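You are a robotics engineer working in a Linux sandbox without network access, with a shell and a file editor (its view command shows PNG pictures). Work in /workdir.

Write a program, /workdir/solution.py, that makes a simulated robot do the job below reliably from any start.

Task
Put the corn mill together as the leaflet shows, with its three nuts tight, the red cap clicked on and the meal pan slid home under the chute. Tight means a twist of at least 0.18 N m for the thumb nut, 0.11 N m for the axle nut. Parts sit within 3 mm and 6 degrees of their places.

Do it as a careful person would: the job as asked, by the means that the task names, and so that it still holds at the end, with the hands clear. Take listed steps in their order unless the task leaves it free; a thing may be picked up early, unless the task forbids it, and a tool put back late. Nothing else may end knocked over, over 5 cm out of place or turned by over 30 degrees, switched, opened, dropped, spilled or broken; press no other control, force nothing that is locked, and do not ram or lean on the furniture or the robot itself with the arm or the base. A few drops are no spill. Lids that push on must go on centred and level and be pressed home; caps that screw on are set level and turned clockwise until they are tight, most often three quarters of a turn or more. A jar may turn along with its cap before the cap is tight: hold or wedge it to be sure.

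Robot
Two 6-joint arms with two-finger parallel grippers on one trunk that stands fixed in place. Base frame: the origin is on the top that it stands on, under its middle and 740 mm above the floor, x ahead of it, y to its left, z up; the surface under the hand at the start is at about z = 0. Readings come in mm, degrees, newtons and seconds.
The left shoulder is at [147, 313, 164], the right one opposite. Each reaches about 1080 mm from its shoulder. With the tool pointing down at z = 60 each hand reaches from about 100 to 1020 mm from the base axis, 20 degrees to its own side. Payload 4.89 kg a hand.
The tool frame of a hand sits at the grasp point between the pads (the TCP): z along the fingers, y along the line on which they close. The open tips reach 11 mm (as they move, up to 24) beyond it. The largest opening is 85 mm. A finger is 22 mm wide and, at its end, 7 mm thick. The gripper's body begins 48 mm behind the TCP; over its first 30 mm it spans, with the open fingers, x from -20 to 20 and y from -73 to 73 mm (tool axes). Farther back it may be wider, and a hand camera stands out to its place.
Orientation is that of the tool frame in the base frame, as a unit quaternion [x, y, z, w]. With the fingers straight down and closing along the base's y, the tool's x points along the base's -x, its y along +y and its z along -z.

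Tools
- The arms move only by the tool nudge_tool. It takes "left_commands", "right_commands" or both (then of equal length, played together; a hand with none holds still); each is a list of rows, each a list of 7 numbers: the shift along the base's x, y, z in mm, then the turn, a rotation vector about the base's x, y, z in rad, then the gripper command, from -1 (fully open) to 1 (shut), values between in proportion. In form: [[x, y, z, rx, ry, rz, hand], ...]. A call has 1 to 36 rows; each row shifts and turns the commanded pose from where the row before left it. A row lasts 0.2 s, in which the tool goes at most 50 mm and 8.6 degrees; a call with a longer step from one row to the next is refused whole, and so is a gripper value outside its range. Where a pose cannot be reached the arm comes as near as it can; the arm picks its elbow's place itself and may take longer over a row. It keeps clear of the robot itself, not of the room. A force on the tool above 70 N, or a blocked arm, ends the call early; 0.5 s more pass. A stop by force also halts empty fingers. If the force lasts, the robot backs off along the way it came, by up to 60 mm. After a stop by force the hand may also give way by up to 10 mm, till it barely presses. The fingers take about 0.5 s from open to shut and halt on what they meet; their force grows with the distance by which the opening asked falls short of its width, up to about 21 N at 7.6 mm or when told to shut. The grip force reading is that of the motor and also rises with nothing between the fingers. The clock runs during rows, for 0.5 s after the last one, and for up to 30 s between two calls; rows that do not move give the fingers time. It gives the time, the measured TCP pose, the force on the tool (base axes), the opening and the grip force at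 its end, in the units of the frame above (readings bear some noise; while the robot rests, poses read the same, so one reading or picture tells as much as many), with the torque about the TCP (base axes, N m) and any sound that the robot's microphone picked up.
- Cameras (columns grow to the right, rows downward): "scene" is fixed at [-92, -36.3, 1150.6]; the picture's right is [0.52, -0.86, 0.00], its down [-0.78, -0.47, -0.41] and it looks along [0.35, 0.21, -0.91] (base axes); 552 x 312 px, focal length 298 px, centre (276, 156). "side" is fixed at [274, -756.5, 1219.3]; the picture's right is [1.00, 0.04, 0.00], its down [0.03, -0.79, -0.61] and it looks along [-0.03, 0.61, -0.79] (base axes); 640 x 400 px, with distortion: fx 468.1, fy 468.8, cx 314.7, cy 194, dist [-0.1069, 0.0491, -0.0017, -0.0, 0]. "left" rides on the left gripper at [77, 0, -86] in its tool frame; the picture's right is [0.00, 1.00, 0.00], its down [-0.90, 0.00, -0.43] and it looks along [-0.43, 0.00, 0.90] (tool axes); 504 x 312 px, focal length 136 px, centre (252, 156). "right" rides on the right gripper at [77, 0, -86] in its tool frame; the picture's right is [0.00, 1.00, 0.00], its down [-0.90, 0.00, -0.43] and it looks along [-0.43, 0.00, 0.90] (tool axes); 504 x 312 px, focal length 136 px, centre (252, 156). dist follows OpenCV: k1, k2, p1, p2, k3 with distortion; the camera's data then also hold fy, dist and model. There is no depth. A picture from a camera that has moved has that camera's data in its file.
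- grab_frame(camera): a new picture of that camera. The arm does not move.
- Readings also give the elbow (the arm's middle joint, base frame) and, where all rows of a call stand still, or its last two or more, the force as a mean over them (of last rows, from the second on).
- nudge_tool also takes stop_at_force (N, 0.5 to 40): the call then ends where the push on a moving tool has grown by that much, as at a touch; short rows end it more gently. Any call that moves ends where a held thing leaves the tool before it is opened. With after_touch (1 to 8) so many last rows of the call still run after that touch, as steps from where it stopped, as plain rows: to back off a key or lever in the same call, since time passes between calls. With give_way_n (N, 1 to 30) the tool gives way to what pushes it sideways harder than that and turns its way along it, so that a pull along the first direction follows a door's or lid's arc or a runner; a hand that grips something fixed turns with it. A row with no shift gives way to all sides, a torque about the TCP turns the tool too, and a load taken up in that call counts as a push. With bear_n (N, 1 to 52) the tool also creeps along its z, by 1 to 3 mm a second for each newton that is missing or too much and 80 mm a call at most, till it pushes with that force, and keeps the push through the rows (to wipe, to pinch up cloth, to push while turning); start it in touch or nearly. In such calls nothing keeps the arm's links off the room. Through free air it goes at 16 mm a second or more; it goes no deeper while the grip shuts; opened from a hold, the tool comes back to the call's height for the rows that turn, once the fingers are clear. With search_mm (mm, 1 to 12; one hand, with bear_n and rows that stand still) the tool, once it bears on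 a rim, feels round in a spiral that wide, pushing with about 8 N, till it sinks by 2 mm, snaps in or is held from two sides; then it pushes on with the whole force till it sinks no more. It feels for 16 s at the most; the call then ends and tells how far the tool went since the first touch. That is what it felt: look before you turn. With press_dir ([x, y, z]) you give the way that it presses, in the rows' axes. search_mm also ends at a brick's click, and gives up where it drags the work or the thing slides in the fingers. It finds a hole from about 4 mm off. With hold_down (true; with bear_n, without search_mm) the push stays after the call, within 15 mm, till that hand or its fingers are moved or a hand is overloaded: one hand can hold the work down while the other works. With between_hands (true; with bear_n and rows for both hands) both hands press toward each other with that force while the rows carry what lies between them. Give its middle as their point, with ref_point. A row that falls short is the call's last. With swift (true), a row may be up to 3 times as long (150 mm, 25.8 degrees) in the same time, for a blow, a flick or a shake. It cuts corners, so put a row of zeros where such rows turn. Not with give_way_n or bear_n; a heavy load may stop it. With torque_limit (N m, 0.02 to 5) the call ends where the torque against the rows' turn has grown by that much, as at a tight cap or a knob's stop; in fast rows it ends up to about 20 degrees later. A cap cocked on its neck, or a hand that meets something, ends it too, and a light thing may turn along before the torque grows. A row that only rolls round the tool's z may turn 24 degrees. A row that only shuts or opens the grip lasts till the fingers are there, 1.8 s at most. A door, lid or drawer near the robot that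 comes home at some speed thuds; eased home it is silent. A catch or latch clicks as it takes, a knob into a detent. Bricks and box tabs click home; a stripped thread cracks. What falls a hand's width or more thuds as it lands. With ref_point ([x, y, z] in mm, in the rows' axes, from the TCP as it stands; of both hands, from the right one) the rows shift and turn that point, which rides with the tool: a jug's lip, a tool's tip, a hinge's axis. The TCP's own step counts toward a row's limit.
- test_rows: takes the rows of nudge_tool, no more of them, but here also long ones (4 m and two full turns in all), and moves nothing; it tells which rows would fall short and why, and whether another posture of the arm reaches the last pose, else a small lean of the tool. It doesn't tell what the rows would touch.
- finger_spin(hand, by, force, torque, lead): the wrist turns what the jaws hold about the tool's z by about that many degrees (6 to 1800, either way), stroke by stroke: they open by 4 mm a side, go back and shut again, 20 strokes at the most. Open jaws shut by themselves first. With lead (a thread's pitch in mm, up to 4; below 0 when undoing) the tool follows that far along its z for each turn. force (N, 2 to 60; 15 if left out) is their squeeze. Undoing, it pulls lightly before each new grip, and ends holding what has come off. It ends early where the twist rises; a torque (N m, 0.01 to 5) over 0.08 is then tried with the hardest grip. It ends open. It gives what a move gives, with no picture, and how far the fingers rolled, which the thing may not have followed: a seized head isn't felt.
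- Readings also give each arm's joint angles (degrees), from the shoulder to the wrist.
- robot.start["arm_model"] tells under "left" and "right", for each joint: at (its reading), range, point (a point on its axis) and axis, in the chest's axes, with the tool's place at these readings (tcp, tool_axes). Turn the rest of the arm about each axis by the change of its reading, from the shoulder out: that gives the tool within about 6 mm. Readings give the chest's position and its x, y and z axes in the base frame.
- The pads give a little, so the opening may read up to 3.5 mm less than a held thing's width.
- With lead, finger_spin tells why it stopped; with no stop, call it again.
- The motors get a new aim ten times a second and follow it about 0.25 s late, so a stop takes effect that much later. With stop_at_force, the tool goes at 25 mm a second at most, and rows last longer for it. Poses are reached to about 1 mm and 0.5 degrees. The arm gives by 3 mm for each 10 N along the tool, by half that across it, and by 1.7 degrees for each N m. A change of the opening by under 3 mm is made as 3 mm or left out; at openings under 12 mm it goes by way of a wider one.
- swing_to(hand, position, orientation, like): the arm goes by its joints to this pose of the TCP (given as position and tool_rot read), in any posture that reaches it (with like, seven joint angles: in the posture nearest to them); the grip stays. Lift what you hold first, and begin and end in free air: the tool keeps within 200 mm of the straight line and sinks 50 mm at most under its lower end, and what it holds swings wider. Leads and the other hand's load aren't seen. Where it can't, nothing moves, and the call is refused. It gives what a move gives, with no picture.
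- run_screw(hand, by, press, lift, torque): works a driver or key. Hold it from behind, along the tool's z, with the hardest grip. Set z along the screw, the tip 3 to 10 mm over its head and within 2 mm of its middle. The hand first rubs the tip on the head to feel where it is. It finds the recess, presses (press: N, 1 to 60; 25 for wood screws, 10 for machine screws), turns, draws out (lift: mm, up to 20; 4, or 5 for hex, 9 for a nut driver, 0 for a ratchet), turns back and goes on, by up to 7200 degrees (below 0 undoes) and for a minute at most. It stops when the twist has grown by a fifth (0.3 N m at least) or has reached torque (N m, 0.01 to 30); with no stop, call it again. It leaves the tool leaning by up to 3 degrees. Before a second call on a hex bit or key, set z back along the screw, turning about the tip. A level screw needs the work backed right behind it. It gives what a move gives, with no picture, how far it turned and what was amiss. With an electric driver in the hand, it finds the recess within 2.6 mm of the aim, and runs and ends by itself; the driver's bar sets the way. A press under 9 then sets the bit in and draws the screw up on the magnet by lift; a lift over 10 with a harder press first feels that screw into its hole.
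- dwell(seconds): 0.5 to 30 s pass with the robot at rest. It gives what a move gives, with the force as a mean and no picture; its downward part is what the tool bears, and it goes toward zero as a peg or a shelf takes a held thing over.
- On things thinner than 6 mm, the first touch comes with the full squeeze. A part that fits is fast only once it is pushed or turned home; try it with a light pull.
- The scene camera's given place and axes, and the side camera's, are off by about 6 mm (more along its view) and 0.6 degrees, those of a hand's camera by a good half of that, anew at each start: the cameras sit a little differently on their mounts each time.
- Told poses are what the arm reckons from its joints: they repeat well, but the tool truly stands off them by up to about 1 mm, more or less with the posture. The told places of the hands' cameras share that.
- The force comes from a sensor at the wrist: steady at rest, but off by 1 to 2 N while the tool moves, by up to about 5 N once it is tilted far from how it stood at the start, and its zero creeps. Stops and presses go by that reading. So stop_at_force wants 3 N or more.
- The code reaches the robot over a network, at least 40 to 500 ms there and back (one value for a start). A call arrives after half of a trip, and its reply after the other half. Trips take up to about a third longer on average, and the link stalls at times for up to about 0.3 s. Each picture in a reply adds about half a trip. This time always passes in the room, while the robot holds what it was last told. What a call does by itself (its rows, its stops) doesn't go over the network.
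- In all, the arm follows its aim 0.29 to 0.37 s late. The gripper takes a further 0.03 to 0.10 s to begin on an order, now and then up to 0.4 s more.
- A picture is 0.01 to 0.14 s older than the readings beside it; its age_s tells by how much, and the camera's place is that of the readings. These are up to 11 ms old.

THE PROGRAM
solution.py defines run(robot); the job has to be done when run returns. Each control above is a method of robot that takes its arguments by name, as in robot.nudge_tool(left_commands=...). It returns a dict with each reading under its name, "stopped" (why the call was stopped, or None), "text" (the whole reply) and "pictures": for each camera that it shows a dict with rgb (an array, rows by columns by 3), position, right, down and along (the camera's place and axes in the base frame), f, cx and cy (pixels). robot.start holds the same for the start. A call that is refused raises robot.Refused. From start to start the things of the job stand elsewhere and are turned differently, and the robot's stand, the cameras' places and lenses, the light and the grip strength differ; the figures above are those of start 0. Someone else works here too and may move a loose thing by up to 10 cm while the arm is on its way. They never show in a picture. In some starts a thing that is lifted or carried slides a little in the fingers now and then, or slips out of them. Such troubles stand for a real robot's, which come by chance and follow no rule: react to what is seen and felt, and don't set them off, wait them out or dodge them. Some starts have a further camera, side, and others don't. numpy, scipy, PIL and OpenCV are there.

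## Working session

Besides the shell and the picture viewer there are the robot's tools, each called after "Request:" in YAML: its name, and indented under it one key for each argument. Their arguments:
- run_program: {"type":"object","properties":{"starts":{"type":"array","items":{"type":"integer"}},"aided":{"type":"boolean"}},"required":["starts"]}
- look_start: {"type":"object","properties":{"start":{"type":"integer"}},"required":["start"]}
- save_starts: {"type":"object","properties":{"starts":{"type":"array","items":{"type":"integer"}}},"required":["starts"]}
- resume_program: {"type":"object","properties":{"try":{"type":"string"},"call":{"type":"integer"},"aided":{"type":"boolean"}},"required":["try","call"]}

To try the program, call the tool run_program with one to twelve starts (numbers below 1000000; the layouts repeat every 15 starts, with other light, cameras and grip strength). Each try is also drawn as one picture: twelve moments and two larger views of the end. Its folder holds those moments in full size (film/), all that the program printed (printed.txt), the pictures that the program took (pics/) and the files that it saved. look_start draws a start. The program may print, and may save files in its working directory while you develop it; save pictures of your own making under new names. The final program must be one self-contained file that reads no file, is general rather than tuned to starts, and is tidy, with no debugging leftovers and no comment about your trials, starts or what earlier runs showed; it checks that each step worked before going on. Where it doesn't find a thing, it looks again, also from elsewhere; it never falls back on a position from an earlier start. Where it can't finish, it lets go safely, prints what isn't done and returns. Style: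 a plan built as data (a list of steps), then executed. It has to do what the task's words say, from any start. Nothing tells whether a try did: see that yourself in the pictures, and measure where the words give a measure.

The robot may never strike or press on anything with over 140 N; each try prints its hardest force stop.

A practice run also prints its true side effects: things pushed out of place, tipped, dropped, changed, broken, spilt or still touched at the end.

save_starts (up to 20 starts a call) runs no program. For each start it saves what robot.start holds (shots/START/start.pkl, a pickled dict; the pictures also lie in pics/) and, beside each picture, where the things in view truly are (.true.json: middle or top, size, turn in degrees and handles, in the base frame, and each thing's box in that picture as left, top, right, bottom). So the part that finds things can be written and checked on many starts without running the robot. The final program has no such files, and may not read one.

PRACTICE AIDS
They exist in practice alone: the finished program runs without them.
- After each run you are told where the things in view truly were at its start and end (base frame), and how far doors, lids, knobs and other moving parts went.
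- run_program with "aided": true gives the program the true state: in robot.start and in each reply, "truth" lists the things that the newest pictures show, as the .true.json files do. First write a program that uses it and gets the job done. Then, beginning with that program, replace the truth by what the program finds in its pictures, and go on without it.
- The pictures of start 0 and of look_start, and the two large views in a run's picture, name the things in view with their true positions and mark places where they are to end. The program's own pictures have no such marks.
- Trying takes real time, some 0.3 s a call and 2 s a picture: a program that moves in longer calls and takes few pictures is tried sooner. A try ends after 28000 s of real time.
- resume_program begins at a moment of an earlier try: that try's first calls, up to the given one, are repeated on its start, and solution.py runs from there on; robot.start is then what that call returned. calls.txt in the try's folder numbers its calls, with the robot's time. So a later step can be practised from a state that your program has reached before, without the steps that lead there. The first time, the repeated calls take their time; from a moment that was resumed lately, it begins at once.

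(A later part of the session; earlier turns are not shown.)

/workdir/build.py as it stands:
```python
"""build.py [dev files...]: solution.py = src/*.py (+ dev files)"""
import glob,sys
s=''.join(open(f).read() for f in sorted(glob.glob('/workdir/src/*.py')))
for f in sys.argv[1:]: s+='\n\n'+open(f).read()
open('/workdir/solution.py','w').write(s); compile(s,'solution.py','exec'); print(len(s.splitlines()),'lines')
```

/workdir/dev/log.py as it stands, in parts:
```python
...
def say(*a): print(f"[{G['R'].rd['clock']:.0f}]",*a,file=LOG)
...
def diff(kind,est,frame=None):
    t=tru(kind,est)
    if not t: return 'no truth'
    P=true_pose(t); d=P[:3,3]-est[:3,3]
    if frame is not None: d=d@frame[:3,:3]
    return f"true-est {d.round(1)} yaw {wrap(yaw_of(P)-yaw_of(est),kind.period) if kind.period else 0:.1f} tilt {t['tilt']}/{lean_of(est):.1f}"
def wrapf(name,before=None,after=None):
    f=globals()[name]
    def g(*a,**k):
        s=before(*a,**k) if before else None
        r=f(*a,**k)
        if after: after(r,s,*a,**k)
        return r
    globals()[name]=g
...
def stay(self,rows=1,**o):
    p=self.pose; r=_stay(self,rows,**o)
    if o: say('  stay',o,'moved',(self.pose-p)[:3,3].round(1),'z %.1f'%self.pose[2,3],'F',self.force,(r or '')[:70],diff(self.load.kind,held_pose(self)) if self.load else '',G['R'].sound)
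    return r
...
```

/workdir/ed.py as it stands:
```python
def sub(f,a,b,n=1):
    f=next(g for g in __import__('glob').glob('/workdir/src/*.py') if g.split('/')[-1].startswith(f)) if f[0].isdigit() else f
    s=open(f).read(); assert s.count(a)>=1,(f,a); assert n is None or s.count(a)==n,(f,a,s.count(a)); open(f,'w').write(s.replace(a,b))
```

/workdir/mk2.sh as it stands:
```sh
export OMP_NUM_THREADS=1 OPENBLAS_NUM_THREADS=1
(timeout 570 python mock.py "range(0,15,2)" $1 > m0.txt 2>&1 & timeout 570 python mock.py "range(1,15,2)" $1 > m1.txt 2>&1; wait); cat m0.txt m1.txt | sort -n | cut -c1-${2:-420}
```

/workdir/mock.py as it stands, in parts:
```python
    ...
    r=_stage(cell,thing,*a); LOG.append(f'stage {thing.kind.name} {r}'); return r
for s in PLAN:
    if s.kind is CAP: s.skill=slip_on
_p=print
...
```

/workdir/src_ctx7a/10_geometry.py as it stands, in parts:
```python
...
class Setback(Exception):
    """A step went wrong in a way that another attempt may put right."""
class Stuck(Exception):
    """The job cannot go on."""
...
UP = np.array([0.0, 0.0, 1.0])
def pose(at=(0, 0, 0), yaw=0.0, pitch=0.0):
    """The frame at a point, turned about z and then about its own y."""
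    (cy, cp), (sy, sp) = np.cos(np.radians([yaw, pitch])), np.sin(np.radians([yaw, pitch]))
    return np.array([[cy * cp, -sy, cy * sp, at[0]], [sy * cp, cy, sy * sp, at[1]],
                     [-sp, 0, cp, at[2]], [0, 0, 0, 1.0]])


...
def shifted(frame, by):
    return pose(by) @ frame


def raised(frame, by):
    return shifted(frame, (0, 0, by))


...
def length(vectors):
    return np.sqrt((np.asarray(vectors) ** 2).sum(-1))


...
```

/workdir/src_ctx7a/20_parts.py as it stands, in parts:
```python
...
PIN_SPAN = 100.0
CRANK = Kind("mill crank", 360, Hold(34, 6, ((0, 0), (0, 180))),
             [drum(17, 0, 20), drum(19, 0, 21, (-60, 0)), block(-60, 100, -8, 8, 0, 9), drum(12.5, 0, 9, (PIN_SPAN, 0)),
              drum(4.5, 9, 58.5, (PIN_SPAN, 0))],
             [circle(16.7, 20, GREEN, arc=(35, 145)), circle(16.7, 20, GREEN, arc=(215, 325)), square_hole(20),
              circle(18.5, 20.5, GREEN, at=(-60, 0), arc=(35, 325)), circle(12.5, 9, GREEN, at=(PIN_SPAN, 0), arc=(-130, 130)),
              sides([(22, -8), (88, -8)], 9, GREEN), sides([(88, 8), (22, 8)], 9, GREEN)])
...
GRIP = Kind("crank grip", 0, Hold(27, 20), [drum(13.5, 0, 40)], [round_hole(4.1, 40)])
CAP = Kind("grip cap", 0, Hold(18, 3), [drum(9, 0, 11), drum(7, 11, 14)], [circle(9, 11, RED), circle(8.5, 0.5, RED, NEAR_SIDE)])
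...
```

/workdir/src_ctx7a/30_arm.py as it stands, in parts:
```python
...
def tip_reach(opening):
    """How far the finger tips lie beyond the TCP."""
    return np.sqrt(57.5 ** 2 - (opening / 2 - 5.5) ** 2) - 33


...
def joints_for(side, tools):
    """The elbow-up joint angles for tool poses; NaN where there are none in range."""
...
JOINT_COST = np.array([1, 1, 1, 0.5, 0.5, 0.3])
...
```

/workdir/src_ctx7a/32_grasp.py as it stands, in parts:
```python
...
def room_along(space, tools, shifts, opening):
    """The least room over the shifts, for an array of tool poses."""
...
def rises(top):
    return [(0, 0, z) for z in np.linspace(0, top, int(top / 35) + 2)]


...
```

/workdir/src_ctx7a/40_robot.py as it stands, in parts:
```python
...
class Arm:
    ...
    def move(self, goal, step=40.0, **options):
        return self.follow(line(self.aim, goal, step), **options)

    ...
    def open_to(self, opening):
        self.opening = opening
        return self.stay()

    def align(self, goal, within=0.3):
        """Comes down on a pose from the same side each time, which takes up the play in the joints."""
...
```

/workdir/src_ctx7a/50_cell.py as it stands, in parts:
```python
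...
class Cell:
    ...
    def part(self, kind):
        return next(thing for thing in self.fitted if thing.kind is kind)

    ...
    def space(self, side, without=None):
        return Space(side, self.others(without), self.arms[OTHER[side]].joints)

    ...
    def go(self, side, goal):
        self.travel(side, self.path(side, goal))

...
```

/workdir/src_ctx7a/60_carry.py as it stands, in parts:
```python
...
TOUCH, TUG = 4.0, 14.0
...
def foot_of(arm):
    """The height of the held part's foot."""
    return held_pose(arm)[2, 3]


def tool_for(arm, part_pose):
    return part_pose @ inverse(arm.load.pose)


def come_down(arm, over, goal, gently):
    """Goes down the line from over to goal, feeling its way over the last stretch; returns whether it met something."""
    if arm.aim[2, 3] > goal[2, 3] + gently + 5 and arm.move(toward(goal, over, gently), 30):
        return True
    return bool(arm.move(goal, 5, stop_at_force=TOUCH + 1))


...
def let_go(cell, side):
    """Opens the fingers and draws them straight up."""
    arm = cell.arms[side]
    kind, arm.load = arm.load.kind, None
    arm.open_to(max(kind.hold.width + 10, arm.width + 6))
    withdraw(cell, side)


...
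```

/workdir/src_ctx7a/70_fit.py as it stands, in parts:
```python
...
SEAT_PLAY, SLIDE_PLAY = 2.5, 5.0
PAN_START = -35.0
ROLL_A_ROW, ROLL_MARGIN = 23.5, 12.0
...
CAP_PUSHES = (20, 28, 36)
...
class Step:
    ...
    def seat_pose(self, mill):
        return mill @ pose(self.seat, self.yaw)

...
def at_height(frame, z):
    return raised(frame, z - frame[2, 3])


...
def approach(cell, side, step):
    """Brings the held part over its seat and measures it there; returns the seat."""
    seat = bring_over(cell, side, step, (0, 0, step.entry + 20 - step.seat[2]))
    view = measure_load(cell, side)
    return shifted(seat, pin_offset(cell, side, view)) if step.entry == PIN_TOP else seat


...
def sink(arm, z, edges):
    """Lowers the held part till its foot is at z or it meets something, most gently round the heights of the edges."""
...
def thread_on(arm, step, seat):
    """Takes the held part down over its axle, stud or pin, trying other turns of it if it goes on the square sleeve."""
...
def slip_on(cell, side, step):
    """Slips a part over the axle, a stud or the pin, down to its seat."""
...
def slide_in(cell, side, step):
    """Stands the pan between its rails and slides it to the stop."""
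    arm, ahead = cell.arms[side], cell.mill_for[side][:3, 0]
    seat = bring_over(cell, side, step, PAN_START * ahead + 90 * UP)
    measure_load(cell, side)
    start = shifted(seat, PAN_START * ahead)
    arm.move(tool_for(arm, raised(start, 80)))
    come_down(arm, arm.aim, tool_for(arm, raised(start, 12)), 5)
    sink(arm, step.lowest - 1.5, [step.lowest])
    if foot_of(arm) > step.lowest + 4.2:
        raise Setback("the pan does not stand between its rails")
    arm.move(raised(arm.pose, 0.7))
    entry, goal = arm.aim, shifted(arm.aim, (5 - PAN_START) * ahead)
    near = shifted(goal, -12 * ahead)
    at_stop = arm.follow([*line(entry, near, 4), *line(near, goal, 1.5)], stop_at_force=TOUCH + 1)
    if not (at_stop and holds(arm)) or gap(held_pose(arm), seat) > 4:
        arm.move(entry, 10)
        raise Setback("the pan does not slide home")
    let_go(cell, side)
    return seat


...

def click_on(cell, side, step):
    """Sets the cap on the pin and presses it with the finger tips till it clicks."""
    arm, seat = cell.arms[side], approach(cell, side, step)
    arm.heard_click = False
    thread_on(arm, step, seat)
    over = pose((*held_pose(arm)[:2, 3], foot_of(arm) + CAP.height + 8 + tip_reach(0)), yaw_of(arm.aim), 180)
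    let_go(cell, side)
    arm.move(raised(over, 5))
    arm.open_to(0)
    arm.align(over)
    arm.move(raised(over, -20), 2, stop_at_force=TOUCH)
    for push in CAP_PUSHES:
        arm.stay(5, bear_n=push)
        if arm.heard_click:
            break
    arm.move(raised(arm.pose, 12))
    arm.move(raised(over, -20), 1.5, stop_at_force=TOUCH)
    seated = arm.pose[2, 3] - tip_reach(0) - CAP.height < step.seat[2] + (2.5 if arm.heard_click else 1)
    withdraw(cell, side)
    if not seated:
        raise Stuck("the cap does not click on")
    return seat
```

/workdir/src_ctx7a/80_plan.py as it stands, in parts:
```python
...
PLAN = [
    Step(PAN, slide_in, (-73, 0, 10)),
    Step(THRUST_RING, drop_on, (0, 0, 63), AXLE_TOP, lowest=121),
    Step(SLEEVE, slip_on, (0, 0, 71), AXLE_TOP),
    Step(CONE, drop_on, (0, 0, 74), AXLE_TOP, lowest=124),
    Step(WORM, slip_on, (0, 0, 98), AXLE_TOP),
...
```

```bash
cd /workdir; python - <<'E'
from ed import sub
sub('70','''    arm, ahead = cell.arms[side], cell.mill_for[side][:3, 0]
''','''    arm, (ahead, across) = cell.arms[side], cell.mill_for[side][:3, :2].T
''')
sub('70','''    come_down(arm, arm.aim, tool_for(arm, raised(start, 12)), 5)
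    sink(arm, step.lowest - 1.5, [step.lowest])
    if foot_of(arm) > step.lowest + 4.2:
        raise Setback("the pan does not stand between its rails")
''','''    for aside in (0, -1.3, 1.3, -2.6, 2.6):
        over = tool_for(arm, shifted(start, aside * across + 12 * UP))
        come_down(arm, raised(over, 70), over, 5)
        sink(arm, step.lowest - 1.5, [step.lowest, RAIL_TOP])
        if foot_of(arm) < step.lowest + 4.2:
            break
    else:
        raise Setback("the pan does not stand between its rails")
''')
sub('70','''PAN_START = -35.0''','''PAN_START, RAIL_TOP = -35.0, 16.0''')
s=open('src/70_fit.py').read(); i=s.index('def click_on')
s=s[:i]+'''def push_till_click(arm, pushes):
    for push in pushes:
        if not arm.heard_click:
            arm.stay(5, bear_n=push)


def centre_crank(cell, side, seat):
    """Shuts the fingers on the crank's grip for a moment, which points the crank straight ahead; returns the pose over the cap."""
    arm, mill = cell.arms[side], cell.mill_for[side]
    arm.open_to(GRIP.hold.width + 36)
    overs = np.array([mill @ pose((PIN_SPAN, 0, seat + CAP.height + 8 + tip_reach(0)), yaw, 180) for yaw in (0, 180)])
    effort = length((joints_for(side, overs) - arm.joints) * JOINT_COST)
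    over = overs[np.argmin(np.where(room_along(cell.space(side), raised(overs, -32), rises(50), arm.opening) > 0, effort, np.inf))]
    cell.go(side, raised(over, 10))
    if come_down(arm, arm.aim, raised(over, -32), 36):
        raise Setback("the fingers met something over the crank's grip")
    arm.open_to(0)
    gripped = abs(arm.width - GRIP.hold.width) < 4
    arm.open_to(GRIP.hold.width + 10)
    arm.move(over)
    if not gripped:
        raise Stuck("the crank's grip is not in its place")
    cell.part(CRANK).pose = at_height(mill, cell.part(CRANK).pose[2, 3])
    return over


def click_on(cell, side, step):
    """Sets the cap on the pin and pushes till it clicks, first with the cap in the fingers, then with their tips."""
    arm, seat = cell.arms[side], approach(cell, side, step)
    arm.heard_click = False
    thread_on(arm, step, seat)
    push_till_click(arm, CAP_PUSHES[:2])
    let_go(cell, side)
    for pushes in (CAP_PUSHES[:2], CAP_PUSHES[2:], ()):
        over = centre_crank(cell, side, step.seat[2])
        arm.open_to(0)
        arm.align(over)
        arm.move(raised(over, -16), 1.5, stop_at_force=TOUCH)
        foot = arm.pose[2, 3] - tip_reach(0) - CAP.height
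        if arm.heard_click and abs(foot - step.seat[2]) < SEAT_PLAY:
            withdraw(cell, side)
            return step.seat_pose(cell.mill_for[side])
        push_till_click(arm, pushes)
        withdraw(cell, side)
    raise Stuck("the cap does not click on")
'''
open('src/70_fit.py','w').write(s)
E
cat >> dev/log.py <<'E'
def _cc1(r,s,cell,side,seat): say('  centred',diff(CRANK,cell.part(CRANK).pose))
wrapf('centre_crank',None,_cc1)
_withdraw=withdraw
def withdraw(cell,side):
    a=cell.arms[side]
    if a.width<3 and a.pose[2,3]>220: say('  tips at foot %.1f'%(a.pose[2,3]-tip_reach(0)-14),a.force,a.heard_click)
    return _withdraw(cell,side)
E
sed -n '/^def slide_in/,/^def rolls/p' src/70_fit.py
```

```text
def slide_in(cell, side, step):
    """Stands the pan between its rails and slides it to the stop."""
    arm, (ahead, across) = cell.arms[side], cell.mill_for[side][:3, :2].T
    seat = bring_over(cell, side, step, PAN_START * ahead + 90 * UP)
    measure_load(cell, side)
    start = shifted(seat, PAN_START * ahead)
    arm.move(tool_for(arm, raised(start, 80)))
    for aside in (0, -1.3, 1.3, -2.6, 2.6):
        over = tool_for(arm, shifted(start, aside * across + 12 * UP))
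        come_down(arm, raised(over, 70), over, 5)
        sink(arm, step.lowest - 1.5, [step.lowest, RAIL_TOP])
        if foot_of(arm) < step.lowest + 4.2:
            break
    else:
        raise Setback("the pan does not stand between its rails")
    arm.move(raised(arm.pose, 0.7))
    entry, goal = arm.aim, shifted(arm.aim, (5 - PAN_START) * ahead)
    near = shifted(goal, -12 * ahead)
    at_stop = arm.follow([*line(entry, near, 4), *line(near, goal, 1.5)], stop_at_force=TOUCH + 1)
    if not (at_stop and holds(arm)) or gap(held_pose(arm), seat) > 4:
        arm.move(entry, 10)
        raise Setback("the pan does not slide home")
    let_go(cell, side)
    return seat


def rolls(start, angle, pitch, step=ROLL_A_ROW):
```

```bash
cd /workdir; python - <<'E'
from ed import sub
sub('mock.py','''for s in PLAN:
    if s.kind is CAP: s.skill=slip_on''','''def cap_mock(cell,side,step):
    seat=slip_on(cell,side,step); cell.robot.width=27; over=centre_crank(cell,side,step.seat[2]); cell.arms[side].align(over); withdraw(cell,side); return seat
for s in PLAN:
    if s.kind is CAP: s.skill=cap_mock''')
E
bash mk2.sh; python build.py dev/rec.py dev/log.py
```

```text
0 None 15 sim 803 cpu 36 ['stage cone burr True', 'stage burr ring True', 'stage axle nut True', 'stage grip cap True']
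1 None 16 sim 736 cpu 30 ['stage feed worm True', 'stage spacing collar True', 'stage axle nut True']
2 None 16 sim 741 cpu 30 ['stage square drive sleeve True', 'stage cone burr True', 'stage thumb nut True']
3 None 16 sim 679 cpu 18 ['stage meal pan True']
4 None 16 sim 709 cpu 22 ['stage burr ring True', 'stage thumb nut True']
5 None 16 sim 642 cpu 18 []
6 None 16 sim 721 cpu 30 ['stage meal pan True', 'stage thumb nut True']
7 None 16 sim 727 cpu 30 ['stage stud spacer True', 'stage thumb nut True', 'stage grip cap True']
8 None 16 sim 661 cpu 18 []
9 None 16 sim 738 cpu 32 ['stage cone burr True', 'stage stud spacer True', 'stage grip cap True']
10 None 16 sim 672 cpu 26 ['stage stud spacer True']
11 None 16 sim 671 cpu 24 ['stage thumb nut True']
12 None 16 sim 711 cpu 31 ['stage meal pan True', 'stage crank grip True']
13 None 16 sim 665 cpu 19 []
14 None 16 sim 640 cpu 19 []
1960 lines
```

Request:
run_program:
  starts: [105,108,109,110,111,113,114,116,117,118,119,129]
  aided: true

```text
start 105: the program ran to its end; ended at 1103 s after 574 calls; force stops 0; side effects: none; picture: runs/030_start105/film.png
truly, at the start (base frame, mm): thrust ring middle [404.0, 208.0, 4.0], turned 159.0 degrees; square drive sleeve middle [405.0, 29.0, 50.0], turned -20.0 degrees; feed worm middle [92.0, 226.0, 19.0], turned -26.0 degrees; burr ring middle [253.0, 459.0, 6.0], turned -106.0 degrees; corn hopper middle [494.0, -139.0, 28.0], turned -166.0 degrees; stud spacer middle [99.0, 91.0, 4.0], turned -108.0 degrees; stud spacer middle [183.0, 0.0, 4.0], turned 69.0 degrees; spacing collar middle [191.0, 292.0, 8.0], turned -46.0 degrees; mill crank middle [442.0, 479.0, 29.0], turned 18.0 degrees; crank grip middle [78.0, -215.0, 20.0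], turned -32.0 degrees; meal pan middle [280.0, -275.0, 16.0], turned 132.0 degrees; thumb nut middle [264.0, 299.0, 8.0], turned -78.0 degrees; thumb nut middle [169.0, -255.0, 8.0], turned -39.0 degrees; grip cap middle [270.0, 2.0, 7.0], turned 57.0 degrees; axle nut middle [367.0, 115.0, 10.0], turned 155.0 degrees; leaflet middle [570.0, 202.0, 133.0], turned -87.0 degrees
truly, at the end (base frame, mm): thrust ring middle [260.0, 130.0, 67.0], turned -175.0 degrees; square drive sleeve middle [260.0, 130.0, 121.0], turned 0.0 degrees; cone burr middle [259.0, 130.0, 86.0], turned 0.0 degrees; feed worm middle [260.0, 130.0, 117.0], turned 0.0 degrees; burr ring middle [259.0, 130.0, 86.0], turned -90.0 degrees; corn hopper middle [260.0, 129.0, 120.0], turned -90.0 degrees; stud spacer middle [260.0, 218.0, 101.0], turned -124.0 degrees; stud spacer middle [260.0, 41.0, 101.0], turned 68.0 degrees; spacing collar middle [260.0, 129.0, 144.0], turned -91.0 degrees; mill crank middle [276.0, 129.0, 181.0], turned 0.0 degrees; crank grip middle [359.0, 129.0, 182.0], turned 15.0 degrees; meal pan middle [187.0, 131.0, 26.0], turned 90.0 degrees; thumb nut middle [260.0, 218.0, 112.0], turned -153.0 degrees; thumb nut middle [260.0, 42.0, 112.0], turned 6.0 degrees; grip cap middle [359.0, 129.0, 209.0], turned 84.0 degrees; axle nut middle [260.0, 130.0, 183.0], turned 153.0 degrees

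start 108: the program ran to its end; ended at 1067 s after 564 calls; force stops 0; side effects: none; picture: runs/030_start108/film.png
truly, at the start (base frame, mm): thrust ring middle [239.0, 228.0, 4.0], turned -117.0 degrees; square drive sleeve middle [538.0, 159.0, 50.0], turned 65.0 degrees; cone burr middle [127.0, -49.0, 12.0], turned 47.0 degrees; feed worm middle [498.0, 87.0, 19.0], turned 140.0 degrees; burr ring middle [320.0, 94.0, 6.0], turned 22.0 degrees; corn hopper middle [461.0, -479.0, 28.0], turned -15.0 degrees; stud spacer middle [501.0, -158.0, 4.0], turned -71.0 degrees; stud spacer middle [349.0, -238.0, 4.0], turned -167.0 degrees; spacing collar middle [145.0, 214.0, 8.0], turned -160.0 degrees; mill crank middle [397.0, 339.0, 29.0], turned -168.0 degrees; crank grip middle [142.0, -276.0, 20.0], turned 40.0 degrees; meal pan middle [227.0, -521.0, 16.0], turned -111.0 degrees; thumb nut middle [455.0, -264.0, 8.0], turned 172.0 degrees; thumb nut middle [443.0, -120.0, 8.0], turned 85.0 degrees; grip cap middle [322.0, -434.0, 7.0], turned 25.0 degrees; axle nut middle [281.0, -293.0, 10.0], turned 108.0 degrees
truly, at the end (base frame, mm): cone burr middle [310.0, -121.0, 86.0], turned 87.0 degrees; feed worm middle [310.0, -120.0, 117.0], turned 90.0 degrees; burr ring middle [310.0, -119.0, 86.0], turned 90.0 degrees; corn hopper middle [311.0, -121.0, 120.0], turned 90.0 degrees; stud spacer middle [310.0, -32.0, 101.0], turned 37.0 degrees; spacing collar middle [310.0, -121.0, 144.0], turned 179.0 degrees; mill crank middle [326.0, -120.0, 181.0], turned 0.0 degrees; crank grip middle [409.0, -119.0, 182.0], turned 73.0 degrees; meal pan middle [237.0, -120.0, 26.0], turned 90.0 degrees; thumb nut middle [310.0,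 -208.0, 112.0], turned -173.0 degrees; thumb nut middle [310.0, -32.0, 112.0], turned 20.0 degrees; grip cap middle [410.0, -120.0, 209.0], turned 102.0 degrees; axle nut middle [310.0, -120.0, 183.0], turned 124.0 degrees; cactus middle [660.0, 700.0, 81.0], turned -50.0 degrees

start 109: the program ran to its end; ended at 1181 s after 638 calls; force stops 0; side effects: none; picture: runs/030_start109/film.png
truly, at the start (base frame, mm): thrust ring middle [480.0, 17.0, 4.0], turned -143.0 degrees; square drive sleeve middle [381.0, 364.0, 50.0], turned 155.0 degrees; cone burr middle [96.0, 250.0, 12.0], turned 165.0 degrees; feed worm middle [381.0, 208.0, 19.0], turned -122.0 degrees; burr ring middle [172.0, 547.0, 6.0], turned -174.0 degrees; corn hopper middle [442.0, -308.0, 28.0], turned -109.0 degrees; stud spacer middle [280.0, 233.0, 4.0], turned -26.0 degrees; stud spacer middle [415.0, -89.0, 4.0], turned 42.0 degrees; spacing collar middle [326.0, 305.0, 8.0], turned -73.0 degrees; mill crank middle [502.0, 408.0, 29.0], turned 38.0 degrees; crank grip middle [252.0, -121.0, 20.0], turned 177.0 degrees; meal pan middle [331.0, -90.0, 16.0], turned -133.0 degrees; thumb nut middle [453.0, 253.0, 8.0], turned -52.0 degrees; thumb nut middle [145.0, -338.0, 8.0], turned 39.0 degrees; grip cap middle [460.0, -47.0, 7.0], turned -19.0 degrees; axle nut middle [421.0, 22.0, 10.0], turned 108.0 degrees
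truly, at the end (base frame, mm): thrust ring middle [310.0, 80.0, 67.0], turned -146.0 degrees; square drive sleeve middle [310.0, 80.0, 121.0], turned 92.0 degrees; cone burr middle [310.0, 80.0, 86.0], turned -178.0 degrees; feed worm middle [310.0, 80.0, 117.0], turned -89.0 degrees; burr ring middle [310.0, 81.0, 86.0], turned -90.0 degrees; corn hopper middle [310.0, 79.0, 120.0], turned 90.0 degrees; stud spacer middle [311.0, -8.0, 101.0], turned -6.0 degrees; stud spacer middle [310.0, 167.0, 101.0], turned 56.0 degrees; spacing collar middle [326.0, 305.0, 8.0], turned -73.0 degrees; mill crank middle [502.0, 408.0, 29.0], turned 38.0 degrees; crank grip middle [239.0, -123.0, 20.0], turned 159.0 degrees; meal pan middle [237.0, 80.0, 26.0], turned -89.0 degrees; thumb nut middle [310.0, 168.0, 112.0], turned 174.0 degrees; thumb nut middle [310.0, -8.0, 113.0], turned 59.0 degrees; grip cap middle [460.0, -47.0, 7.0], turned -19.0 degrees; axle nut middle [421.0, 22.0, 10.0], turned 108.0 degrees

start 110: the program ran to its end; ended at 1109 s after 524 calls; force stops 0; side effects: none; picture: runs/030_start110/film.png
truly, at the start (base frame, mm): thrust ring middle [443.0, 100.0, 4.0], turned 95.0 degrees; square drive sleeve middle [106.0, 49.0, 50.0], turned -101.0 degrees; cone burr middle [378.0, 135.0, 12.0], turned 24.0 degrees; feed worm middle [531.0, 235.0, 19.0], turned -11.0 degrees; burr ring middle [362.0, 240.0, 6.0], turned -1.0 degrees; corn hopper middle [428.0, -421.0, 28.0], turned -110.0 degrees; stud spacer middle [222.0, -159.0, 4.0], turned -109.0 degrees; stud spacer middle [506.0, -97.0, 4.0], turned 112.0 degrees; spacing collar middle [163.0, 328.0, 8.0], turned -37.0 degrees; mill crank middle [298.0,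 409.0, 29.0], turned 156.0 degrees; crank grip middle [284.0, -167.0, 20.0], turned -38.0 degrees; meal pan middle [262.0, -402.0, 16.0], turned -34.0 degrees; thumb nut middle [148.0, 116.0, 8.0], turned 117.0 degrees; thumb nut middle [82.0, -157.0, 8.0], turned -60.0 degrees; grip cap middle [330.0, -213.0, 7.0], turned 161.0 degrees; axle nut middle [121.0, -8.0, 10.0], turned -30.0 degrees
truly, at the end (base frame, mm): thrust ring middle [310.0, -20.0, 67.0], turned 167.0 degrees; square drive sleeve middle [310.0, -21.0, 121.0], turned -90.0 degrees; cone burr middle [310.0, -20.0, 86.0], turned 0.0 degrees; feed worm middle [310.0, -20.0, 117.0], turned -90.0 degrees; burr ring middle [310.0, -21.0, 86.0], turned 90.0 degrees; corn hopper middle [310.0, -21.0, 120.0], turned 90.0 degrees; stud spacer middle [310.0, -108.0, 101.0], turned -138.0 degrees; stud spacer middle [309.0, 68.0, 101.0], turned 171.0 degrees; spacing collar middle [310.0, -20.0, 144.0], turned -89.0 degrees; mill crank middle [326.0, -20.0, 181.0], turned 0.0 degrees; crank grip middle [409.0, -21.0, 182.0], turned -24.0 degrees; meal pan middle [237.0, -21.0, 26.0], turned 90.0 degrees; thumb nut middle [310.0, 68.0, 112.0], turned 23.0 degrees; thumb nut middle [310.0, -108.0, 112.0], turned -89.0 degrees; grip cap middle [410.0, -20.0, 209.0], turned 176.0 degrees; axle nut middle [310.0, -20.0, 183.0], turned -47.0 degrees

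start 111: the program ran to its end; ended at 1130 s after 583 calls; force stops 0; side effects: none; picture: runs/030_start111/film.png
truly, at the start (base frame, mm): thrust ring middle [415.0, 115.0, 4.0], turned -153.0 degrees; square drive sleeve middle [437.0, 223.0, 50.0], turned -107.0 degrees; cone burr middle [89.0, 181.0, 12.0], turned 97.0 degrees; feed worm middle [149.0, 290.0, 19.0], turned -174.0 degrees; burr ring middle [325.0, 327.0, 6.0], turned -86.0 degrees; corn hopper middle [387.0, -380.0, 28.0], turned 92.0 degrees; stud spacer middle [29.0, -176.0, 4.0], turned -3.0 degrees; stud spacer middle [466.0, -39.0, 4.0], turned 138.0 degrees; spacing collar middle [469.0, 136.0, 8.0], turned -106.0 degrees; mill crank middle [535.0, 330.0, 29.0], turned 60.0 degrees; crank grip middle [280.0, -261.0, 20.0], turned 42.0 degrees; meal pan middle [177.0, -497.0, 16.0], turned 49.0 degrees; thumb nut middle [60.0, -299.0, 8.0], turned -138.0 degrees; thumb nut middle [372.0, -199.0, 8.0], turned -67.0 degrees; grip cap middle [470.0, -157.0, 7.0], turned 164.0 degrees; axle nut middle [260.0, -139.0, 10.0], turned 82.0 degrees
truly, at the end (base frame, mm): thrust ring middle [310.0, -20.0, 67.0], turned -139.0 degrees; square drive sleeve middle [309.0, -20.0, 121.0], turned 180.0 degrees; cone burr middle [310.0, -20.0, 86.0], turned 88.0 degrees; feed worm middle [310.0, -20.0, 117.0], turned 180.0 degrees; burr ring middle [310.0, -19.0, 86.0], turned 90.0 degrees; corn hopper middle [310.0, -20.0, 120.0], turned -90.0 degrees; stud spacer middle [310.0, -107.0, 101.0], turned 13.0 degrees; stud spacer middle [310.0, 67.0, 101.0], turned 154.0 degrees; spacing collar middle [309.0, -20.0, 144.0], turned 180.0 degrees; mill crank middle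 [326.0, -21.0, 181.0], turned 0.0 degrees; crank grip middle [409.0, -21.0, 182.0], turned 75.0 degrees; meal pan middle [237.0, -21.0, 26.0], turned -90.0 degrees; thumb nut middle [310.0, -108.0, 112.0], turned -90.0 degrees; thumb nut middle [310.0, 68.0, 112.0], turned -131.0 degrees; grip cap middle [409.0, -21.0, 209.0], turned -179.0 degrees; axle nut middle [310.0, -20.0, 183.0], turned 98.0 degrees

start 113: the program ran to its end; ended at 1185 s after 502 calls; force stops 0; side effects: none; picture: runs/030_start113/film.png
truly, at the start (base frame, mm): thrust ring middle [328.0, 237.0, 4.0], turned -96.0 degrees; square drive sleeve middle [269.0, -57.0, 50.0], turned -103.0 degrees; cone burr middle [438.0, 208.0, 12.0], turned -118.0 degrees; feed worm middle [332.0, 597.0, 19.0], turned 103.0 degrees; burr ring middle [266.0, 407.0, 6.0], turned -27.0 degrees; corn hopper middle [368.0, -359.0, 28.0], turned -179.0 degrees; stud spacer middle [422.0, -109.0, 4.0], turned 127.0 degrees; spacing collar middle [212.0, 230.0, 8.0], turned -172.0 degrees; mill crank middle [556.0, 405.0, 29.0], turned -134.0 degrees; crank grip middle [344.0, -48.0, 20.0], turned 74.0 degrees; meal pan middle [150.0, -264.0, 16.0], turned 49.0 degrees; thumb nut middle [146.0, 80.0, 8.0], turned -118.0 degrees; thumb nut middle [350.0, -152.0, 8.0], turned 137.0 degrees; axle nut middle [467.0, -18.0, 10.0], turned -79.0 degrees; leaflet middle [627.0, 36.0, 133.0], turned -89.0 degrees
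truly, at the end (base frame, mm): thrust ring middle [309.0, 80.0, 67.0], turned -171.0 degrees; square drive sleeve middle [309.0, 80.0, 121.0], turned -89.0 degrees; cone burr middle [310.0, 80.0, 86.0], turned -89.0 degrees; feed worm middle [310.0, 80.0, 117.0], turned 1.0 degrees; burr ring middle [310.0, 80.0, 86.0], turned 90.0 degrees; corn hopper middle [310.0, 81.0, 120.0], turned 90.0 degrees; stud spacer middle [310.0, 168.0, 101.0], turned 158.0 degrees; spacing collar middle [309.0, 80.0, 144.0], turned -179.0 degrees; mill crank middle [326.0, 80.0, 181.0], turned 1.0 degrees; crank grip middle [409.0, 81.0, 182.0], turned 75.0 degrees; meal pan middle [237.0, 80.0, 26.0], turned 90.0 degrees; thumb nut middle [310.0, 168.0, 112.0], turned 150.0 degrees; thumb nut middle [310.0, -8.0, 112.0], turned 123.0 degrees; grip cap middle [409.0, 81.0, 209.0], turned 177.0 degrees; axle nut middle [310.0, 80.0, 183.0], turned -78.0 degrees; succulent middle [670.0, -680.0, 53.0], turned -90.0 degrees

start 114: the program ran to its end; ended at 1145 s after 588 calls; force stops 0; side effects: none; picture: runs/030_start114/film.png
truly, at the start (base frame, mm): thrust ring middle [421.0, -90.0, 4.0], turned 55.0 degrees; square drive sleeve middle [477.0, -177.0, 50.0], turned -157.0 degrees; cone burr middle [156.0, 338.0, 12.0], turned -103.0 degrees; feed worm middle [185.0, 55.0, 19.0], turned -164.0 degrees; burr ring middle [331.0, 202.0, 6.0], turned -84.0 degrees; corn hopper middle [390.0, -370.0, 28.0], turned -93.0 degrees; stud spacer middle [139.0, -100.0, 4.0], turned -15.0 degrees; stud spacer middle [228.0, -560.0, 4.0], turned -15.0 degrees; spacing collar middle [444.0, 79.0, 8.0], turned 56.0 degrees; mill crank middle [497.0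, 269.0, 29.0], turned -68.0 degrees; crank grip middle [229.0, -375.0, 20.0], turned -12.0 degrees; meal pan middle [491.0, -290.0, 16.0], turned -4.0 degrees; thumb nut middle [415.0, -22.0, 8.0], turned -135.0 degrees; thumb nut middle [192.0, -215.0, 8.0], turned 139.0 degrees; grip cap middle [163.0, -396.0, 7.0], turned 115.0 degrees; axle nut middle [288.0, -324.0, 10.0], turned 43.0 degrees
truly, at the end (base frame, mm): thrust ring middle [310.0, -70.0, 67.0], turned 67.0 degrees; square drive sleeve middle [309.0, -70.0, 121.0], turned -180.0 degrees; cone burr middle [309.0, -70.0, 86.0], turned -90.0 degrees; feed worm middle [310.0, -70.0, 117.0], turned -180.0 degrees; burr ring middle [310.0, -71.0, 86.0], turned -90.0 degrees; corn hopper middle [310.0, -70.0, 119.0], turned -90.0 degrees; stud spacer middle [311.0, 18.0, 101.0], turned -30.0 degrees; stud spacer middle [310.0, -157.0, 101.0], turned -16.0 degrees; spacing collar middle [309.0, -70.0, 144.0], turned 90.0 degrees; mill crank middle [326.0, -70.0, 181.0], turned 0.0 degrees; crank grip middle [409.0, -70.0, 182.0], turned 15.0 degrees; meal pan middle [237.0, -70.0, 26.0], turned -90.0 degrees; thumb nut middle [310.0, 18.0, 112.0], turned 147.0 degrees; thumb nut middle [310.0, -158.0, 112.0], turned 179.0 degrees; grip cap middle [409.0, -70.0, 209.0], turned 140.0 degrees; axle nut middle [310.0, -70.0, 183.0], turned 57.0 degrees

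start 116: the program ran to its end; ended at 1175 s after 529 calls; force stops 0; side effects: none; picture: runs/030_start116/film.png
truly, at the start (base frame, mm): thrust ring middle [120.0, 42.0, 4.0], turned 175.0 degrees; square drive sleeve middle [444.0, 106.0, 50.0], turned -129.0 degrees; cone burr middle [276.0, 108.0, 12.0], turned -166.0 degrees; feed worm middle [308.0, 485.0, 19.0], turned 14.0 degrees; burr ring middle [322.0, 271.0, 6.0], turned -83.0 degrees; corn hopper middle [448.0, -380.0, 28.0], turned 127.0 degrees; stud spacer middle [156.0, -124.0, 4.0], turned -80.0 degrees; stud spacer middle [184.0, 42.0, 4.0], turned -86.0 degrees; spacing collar middle [204.0, 201.0, 8.0], turned -5.0 degrees; mill crank middle [507.0, 351.0, 29.0], turned 84.0 degrees; crank grip middle [78.0, -82.0, 20.0], turned 56.0 degrees; meal pan middle [38.0, -181.0, 16.0], turned -129.0 degrees; thumb nut middle [451.0, 17.0, 8.0], turned -109.0 degrees; thumb nut middle [288.0, -469.0, 8.0], turned 58.0 degrees; grip cap middle [253.0, -168.0, 7.0], turned 52.0 degrees; axle nut middle [389.0, -223.0, 10.0], turned -145.0 degrees
truly, at the end (base frame, mm): thrust ring middle [310.0, -20.0, 67.0], turned -132.0 degrees; square drive sleeve middle [310.0, -20.0, 121.0], turned 180.0 degrees; cone burr middle [310.0, -20.0, 86.0], turned 180.0 degrees; feed worm middle [309.0, -20.0, 117.0], turned -90.0 degrees; burr ring middle [309.0, -20.0, 86.0], turned 90.0 degrees; corn hopper middle [310.0, -21.0, 120.0], turned -90.0 degrees; stud spacer middle [310.0, 68.0, 101.0], turned -87.0 degrees; stud spacer middle [311.0, -108.0, 101.0], turned -161.0 degrees; spacing collar middle [309.0, -20.0, 144.0], turned 0.0 degrees; mill crank middle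 [326.0, -20.0, 181.0], turned 0.0 degrees; crank grip middle [409.0, -20.0, 182.0], turned 76.0 degrees; meal pan middle [237.0, -20.0, 26.0], turned -90.0 degrees; thumb nut middle [310.0, 68.0, 112.0], turned -168.0 degrees; thumb nut middle [310.0, -108.0, 112.0], turned 113.0 degrees; grip cap middle [410.0, -20.0, 209.0], turned 66.0 degrees; axle nut middle [310.0, -20.0, 183.0], turned -130.0 degrees

start 117: the program ran to its end; ended at 1155 s after 582 calls; force stops 0; side effects: none; picture: runs/030_start117/film.png
truly, at the start (base frame, mm): thrust ring middle [349.0, 78.0, 4.0], turned -129.0 degrees; square drive sleeve middle [123.0, -162.0, 50.0], turned -2.0 degrees; cone burr middle [274.0, 73.0, 12.0], turned 80.0 degrees; feed worm middle [417.0, 201.0, 19.0], turned 54.0 degrees; burr ring middle [81.0, 221.0, 6.0], turned -78.0 degrees; corn hopper middle [390.0, -454.0, 28.0], turned -141.0 degrees; stud spacer middle [468.0, -134.0, 4.0], turned 135.0 degrees; stud spacer middle [382.0, -297.0, 4.0], turned -62.0 degrees; spacing collar middle [420.0, -19.0, 8.0], turned -120.0 degrees; mill crank middle [378.0, 307.0, 29.0], turned 3.0 degrees; crank grip middle [143.0, -586.0, 20.0], turned 18.0 degrees; meal pan middle [186.0, -441.0, 16.0], turned 72.0 degrees; thumb nut middle [448.0, -210.0, 8.0], turned -5.0 degrees; thumb nut middle [172.0, 0.0, 8.0], turned -9.0 degrees; grip cap middle [227.0, -346.0, 7.0], turned 115.0 degrees; axle nut middle [418.0, 71.0, 10.0], turned -153.0 degrees
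truly, at the end (base frame, mm): thrust ring middle [310.0, -120.0, 67.0], turned -144.0 degrees; square drive sleeve middle [310.0, -120.0, 121.0], turned 0.0 degrees; cone burr middle [310.0, -120.0, 86.0], turned 92.0 degrees; feed worm middle [310.0, -120.0, 117.0], turned -90.0 degrees; burr ring middle [310.0, -120.0, 86.0], turned 90.0 degrees; corn hopper middle [309.0, -119.0, 120.0], turned -90.0 degrees; stud spacer middle [310.0, -31.0, 101.0], turned 150.0 degrees; stud spacer middle [310.0, -207.0, 101.0], turned -32.0 degrees; spacing collar middle [309.0, -120.0, 144.0], turned -90.0 degrees; mill crank middle [326.0, -120.0, 181.0], turned 0.0 degrees; crank grip middle [409.0, -120.0, 181.0], turned 106.0 degrees; meal pan middle [237.0, -121.0, 26.0], turned -90.0 degrees; thumb nut middle [310.0, -32.0, 112.0], turned -51.0 degrees; thumb nut middle [310.0, -208.0, 112.0], turned -57.0 degrees; grip cap middle [410.0, -119.0, 209.0], turned 176.0 degrees; axle nut middle [310.0, -120.0, 183.0], turned 172.0 degrees

start 118: the program ran to its end; ended at 1033 s after 545 calls; force stops 0; side effects: none; picture: runs/030_start118/film.png
truly, at the start (base frame, mm): thrust ring middle [159.0, 6.0, 4.0], turned -155.0 degrees; square drive sleeve middle [150.0, 112.0, 50.0], turned 104.0 degrees; cone burr middle [554.0, 317.0, 12.0], turned -49.0 degrees; feed worm middle [121.0, 264.0, 19.0], turned 7.0 degrees; burr ring middle [342.0, 270.0, 6.0], turned -94.0 degrees; corn hopper middle [439.0, -397.0, 28.0], turned -105.0 degrees; stud spacer middle [210.0, -199.0, 4.0], turned 22.0 degrees; stud spacer middle [289.0, 114.0, 4.0], turned -18.0 degrees; spacing collar middle [367.0, 473.0, 8.0], turned -131.0 degrees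; mill crank middle [477.0, 308.0, 29.0], turned -88.0 degrees; crank grip middle [183.0, -310.0, 20.0], turned -131.0 degrees; meal pan middle [56.0, -205.0, 16.0], turned -83.0 degrees; thumb nut middle [452.0, 24.0, 8.0], turned -1.0 degrees; thumb nut middle [405.0, -58.0, 8.0], turned 157.0 degrees; grip cap middle [404.0, -161.0, 7.0], turned -76.0 degrees; axle nut middle [368.0, 107.0, 10.0], turned 14.0 degrees
truly, at the end (base frame, mm): thrust ring middle [310.0, -20.0, 67.0], turned -140.0 degrees; square drive sleeve middle [309.0, -20.0, 121.0], turned 89.0 degrees; cone burr middle [310.0, -20.0, 86.0], turned -91.0 degrees; feed worm middle [309.0, -20.0, 117.0], turned -1.0 degrees; burr ring middle [310.0, -20.0, 86.0], turned -90.0 degrees; corn hopper middle [310.0, -21.0, 120.0], turned 89.0 degrees; stud spacer middle [310.0, 68.0, 101.0], turned 37.0 degrees; stud spacer middle [310.0, -109.0, 101.0], turned -62.0 degrees; spacing collar middle [309.0, -20.0, 144.0], turned 179.0 degrees; mill crank middle [326.0, -20.0, 181.0], turned -1.0 degrees; crank grip middle [409.0, -21.0, 182.0], turned -106.0 degrees; meal pan middle [237.0, -20.0, 26.0], turned -90.0 degrees; thumb nut middle [310.0, 68.0, 112.0], turned -66.0 degrees; thumb nut middle [310.0, -108.0, 112.0], turned 171.0 degrees; grip cap middle [409.0, -21.0, 209.0], turned -45.0 degrees; axle nut middle [310.0, -20.0, 183.0], turned -1.0 degrees

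start 119: the program ran to its end; ended at 1124 s after 531 calls; force stops 0; side effects: none; picture: runs/030_start119/film.png
truly, at the start (base frame, mm): thrust ring middle [144.0, -22.0, 4.0], turned 157.0 degrees; square drive sleeve middle [445.0, 110.0, 50.0], turned 84.0 degrees; cone burr middle [444.0, 17.0, 12.0], turned 25.0 degrees; feed worm middle [449.0, 203.0, 19.0], turned -36.0 degrees; burr ring middle [253.0, 133.0, 6.0], turned 3.0 degrees; corn hopper middle [482.0, -406.0, 28.0], turned 17.0 degrees; stud spacer middle [134.0, -104.0, 4.0], turned 95.0 degrees; stud spacer middle [242.0, -206.0, 4.0], turned 164.0 degrees; spacing collar middle [106.0, 172.0, 8.0], turned 72.0 degrees; mill crank middle [491.0, 301.0, 29.0], turned 172.0 degrees; crank grip middle [277.0, -338.0, 20.0], turned -119.0 degrees; meal pan middle [302.0, -534.0, 16.0], turned -153.0 degrees; thumb nut middle [392.0, -230.0, 8.0], turned 7.0 degrees; thumb nut middle [428.0, -134.0, 8.0], turned 136.0 degrees; grip cap middle [192.0, -336.0, 7.0], turned -129.0 degrees; axle nut middle [155.0, -149.0, 10.0], turned -176.0 degrees
truly, at the end (base frame, mm): thrust ring middle [310.0, -70.0, 67.0], turned 128.0 degrees; square drive sleeve middle [310.0, -70.0, 121.0], turned 90.0 degrees; cone burr middle [309.0, -70.0, 86.0], turned 2.0 degrees; feed worm middle [309.0, -70.0, 117.0], turned -90.0 degrees; burr ring middle [310.0, -70.0, 86.0], turned -90.0 degrees; corn hopper middle [310.0, -71.0, 120.0], turned 90.0 degrees; stud spacer middle [310.0, 18.0, 101.0], turned 81.0 degrees; stud spacer middle [311.0, -158.0, 101.0], turned 179.0 degrees; mill crank middle [326.0, -70.0, 181.0], turned 1.0 degrees; crank grip middle [409.0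, -69.0, 182.0], turned -105.0 degrees; meal pan middle [237.0, -70.0, 26.0], turned -90.0 degrees; thumb nut middle [310.0, -158.0, 112.0], turned 31.0 degrees; thumb nut middle [310.0, 18.0, 112.0], turned 86.0 degrees; grip cap middle [409.0, -69.0, 209.0], turned -99.0 degrees; axle nut middle [310.0, -70.0, 183.0], turned -163.0 degrees; cactus middle [660.0, 750.0, 81.0], turned -50.0 degrees

start 129: the program ran to its end; ended at 1218 s after 588 calls; force stops 0; side effects: none; picture: runs/030_start129/film.png
truly, at the start (base frame, mm): thrust ring middle [421.0, -90.0, 4.0], turned 55.0 degrees; square drive sleeve middle [477.0, -177.0, 50.0], turned -157.0 degrees; cone burr middle [156.0, 338.0, 12.0], turned -103.0 degrees; feed worm middle [185.0, 55.0, 19.0], turned -164.0 degrees; burr ring middle [331.0, 202.0, 6.0], turned -84.0 degrees; corn hopper middle [390.0, -370.0, 28.0], turned -93.0 degrees; stud spacer middle [139.0, -100.0, 4.0], turned -15.0 degrees; stud spacer middle [228.0, -560.0, 4.0], turned -15.0 degrees; spacing collar middle [444.0, 79.0, 8.0], turned 56.0 degrees; mill crank middle [497.0, 269.0, 29.0], turned -68.0 degrees; crank grip middle [229.0, -375.0, 20.0], turned -12.0 degrees; meal pan middle [491.0, -290.0, 16.0], turned -4.0 degrees; thumb nut middle [415.0, -22.0, 8.0], turned -135.0 degrees; thumb nut middle [192.0, -215.0, 8.0], turned 139.0 degrees; grip cap middle [163.0, -396.0, 7.0], turned 115.0 degrees; axle nut middle [288.0, -324.0, 10.0], turned 43.0 degrees
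truly, at the end (base frame, mm): thrust ring middle [310.0, -70.0, 67.0], turned 64.0 degrees; square drive sleeve middle [310.0, -70.0, 121.0], turned 180.0 degrees; cone burr middle [309.0, -70.0, 86.0], turned -90.0 degrees; feed worm middle [310.0, -70.0, 117.0], turned 180.0 degrees; burr ring middle [310.0, -71.0, 86.0], turned -90.0 degrees; corn hopper middle [310.0, -71.0, 120.0], turned 90.0 degrees; stud spacer middle [310.0, 18.0, 101.0], turned -30.0 degrees; stud spacer middle [311.0, -158.0, 101.0], turned 35.0 degrees; spacing collar middle [310.0, -70.0, 144.0], turned 90.0 degrees; mill crank middle [326.0, -71.0, 181.0], turned 0.0 degrees; crank grip middle [409.0, -71.0, 182.0], turned 15.0 degrees; meal pan middle [237.0, -69.0, 26.0], turned -90.0 degrees; thumb nut middle [310.0, 18.0, 112.0], turned 139.0 degrees; thumb nut middle [310.0, -158.0, 112.0], turned 171.0 degrees; grip cap middle [409.0, -71.0, 209.0], turned 160.0 degrees; axle nut middle [310.0, -70.0, 183.0], turned 57.0 degrees
```

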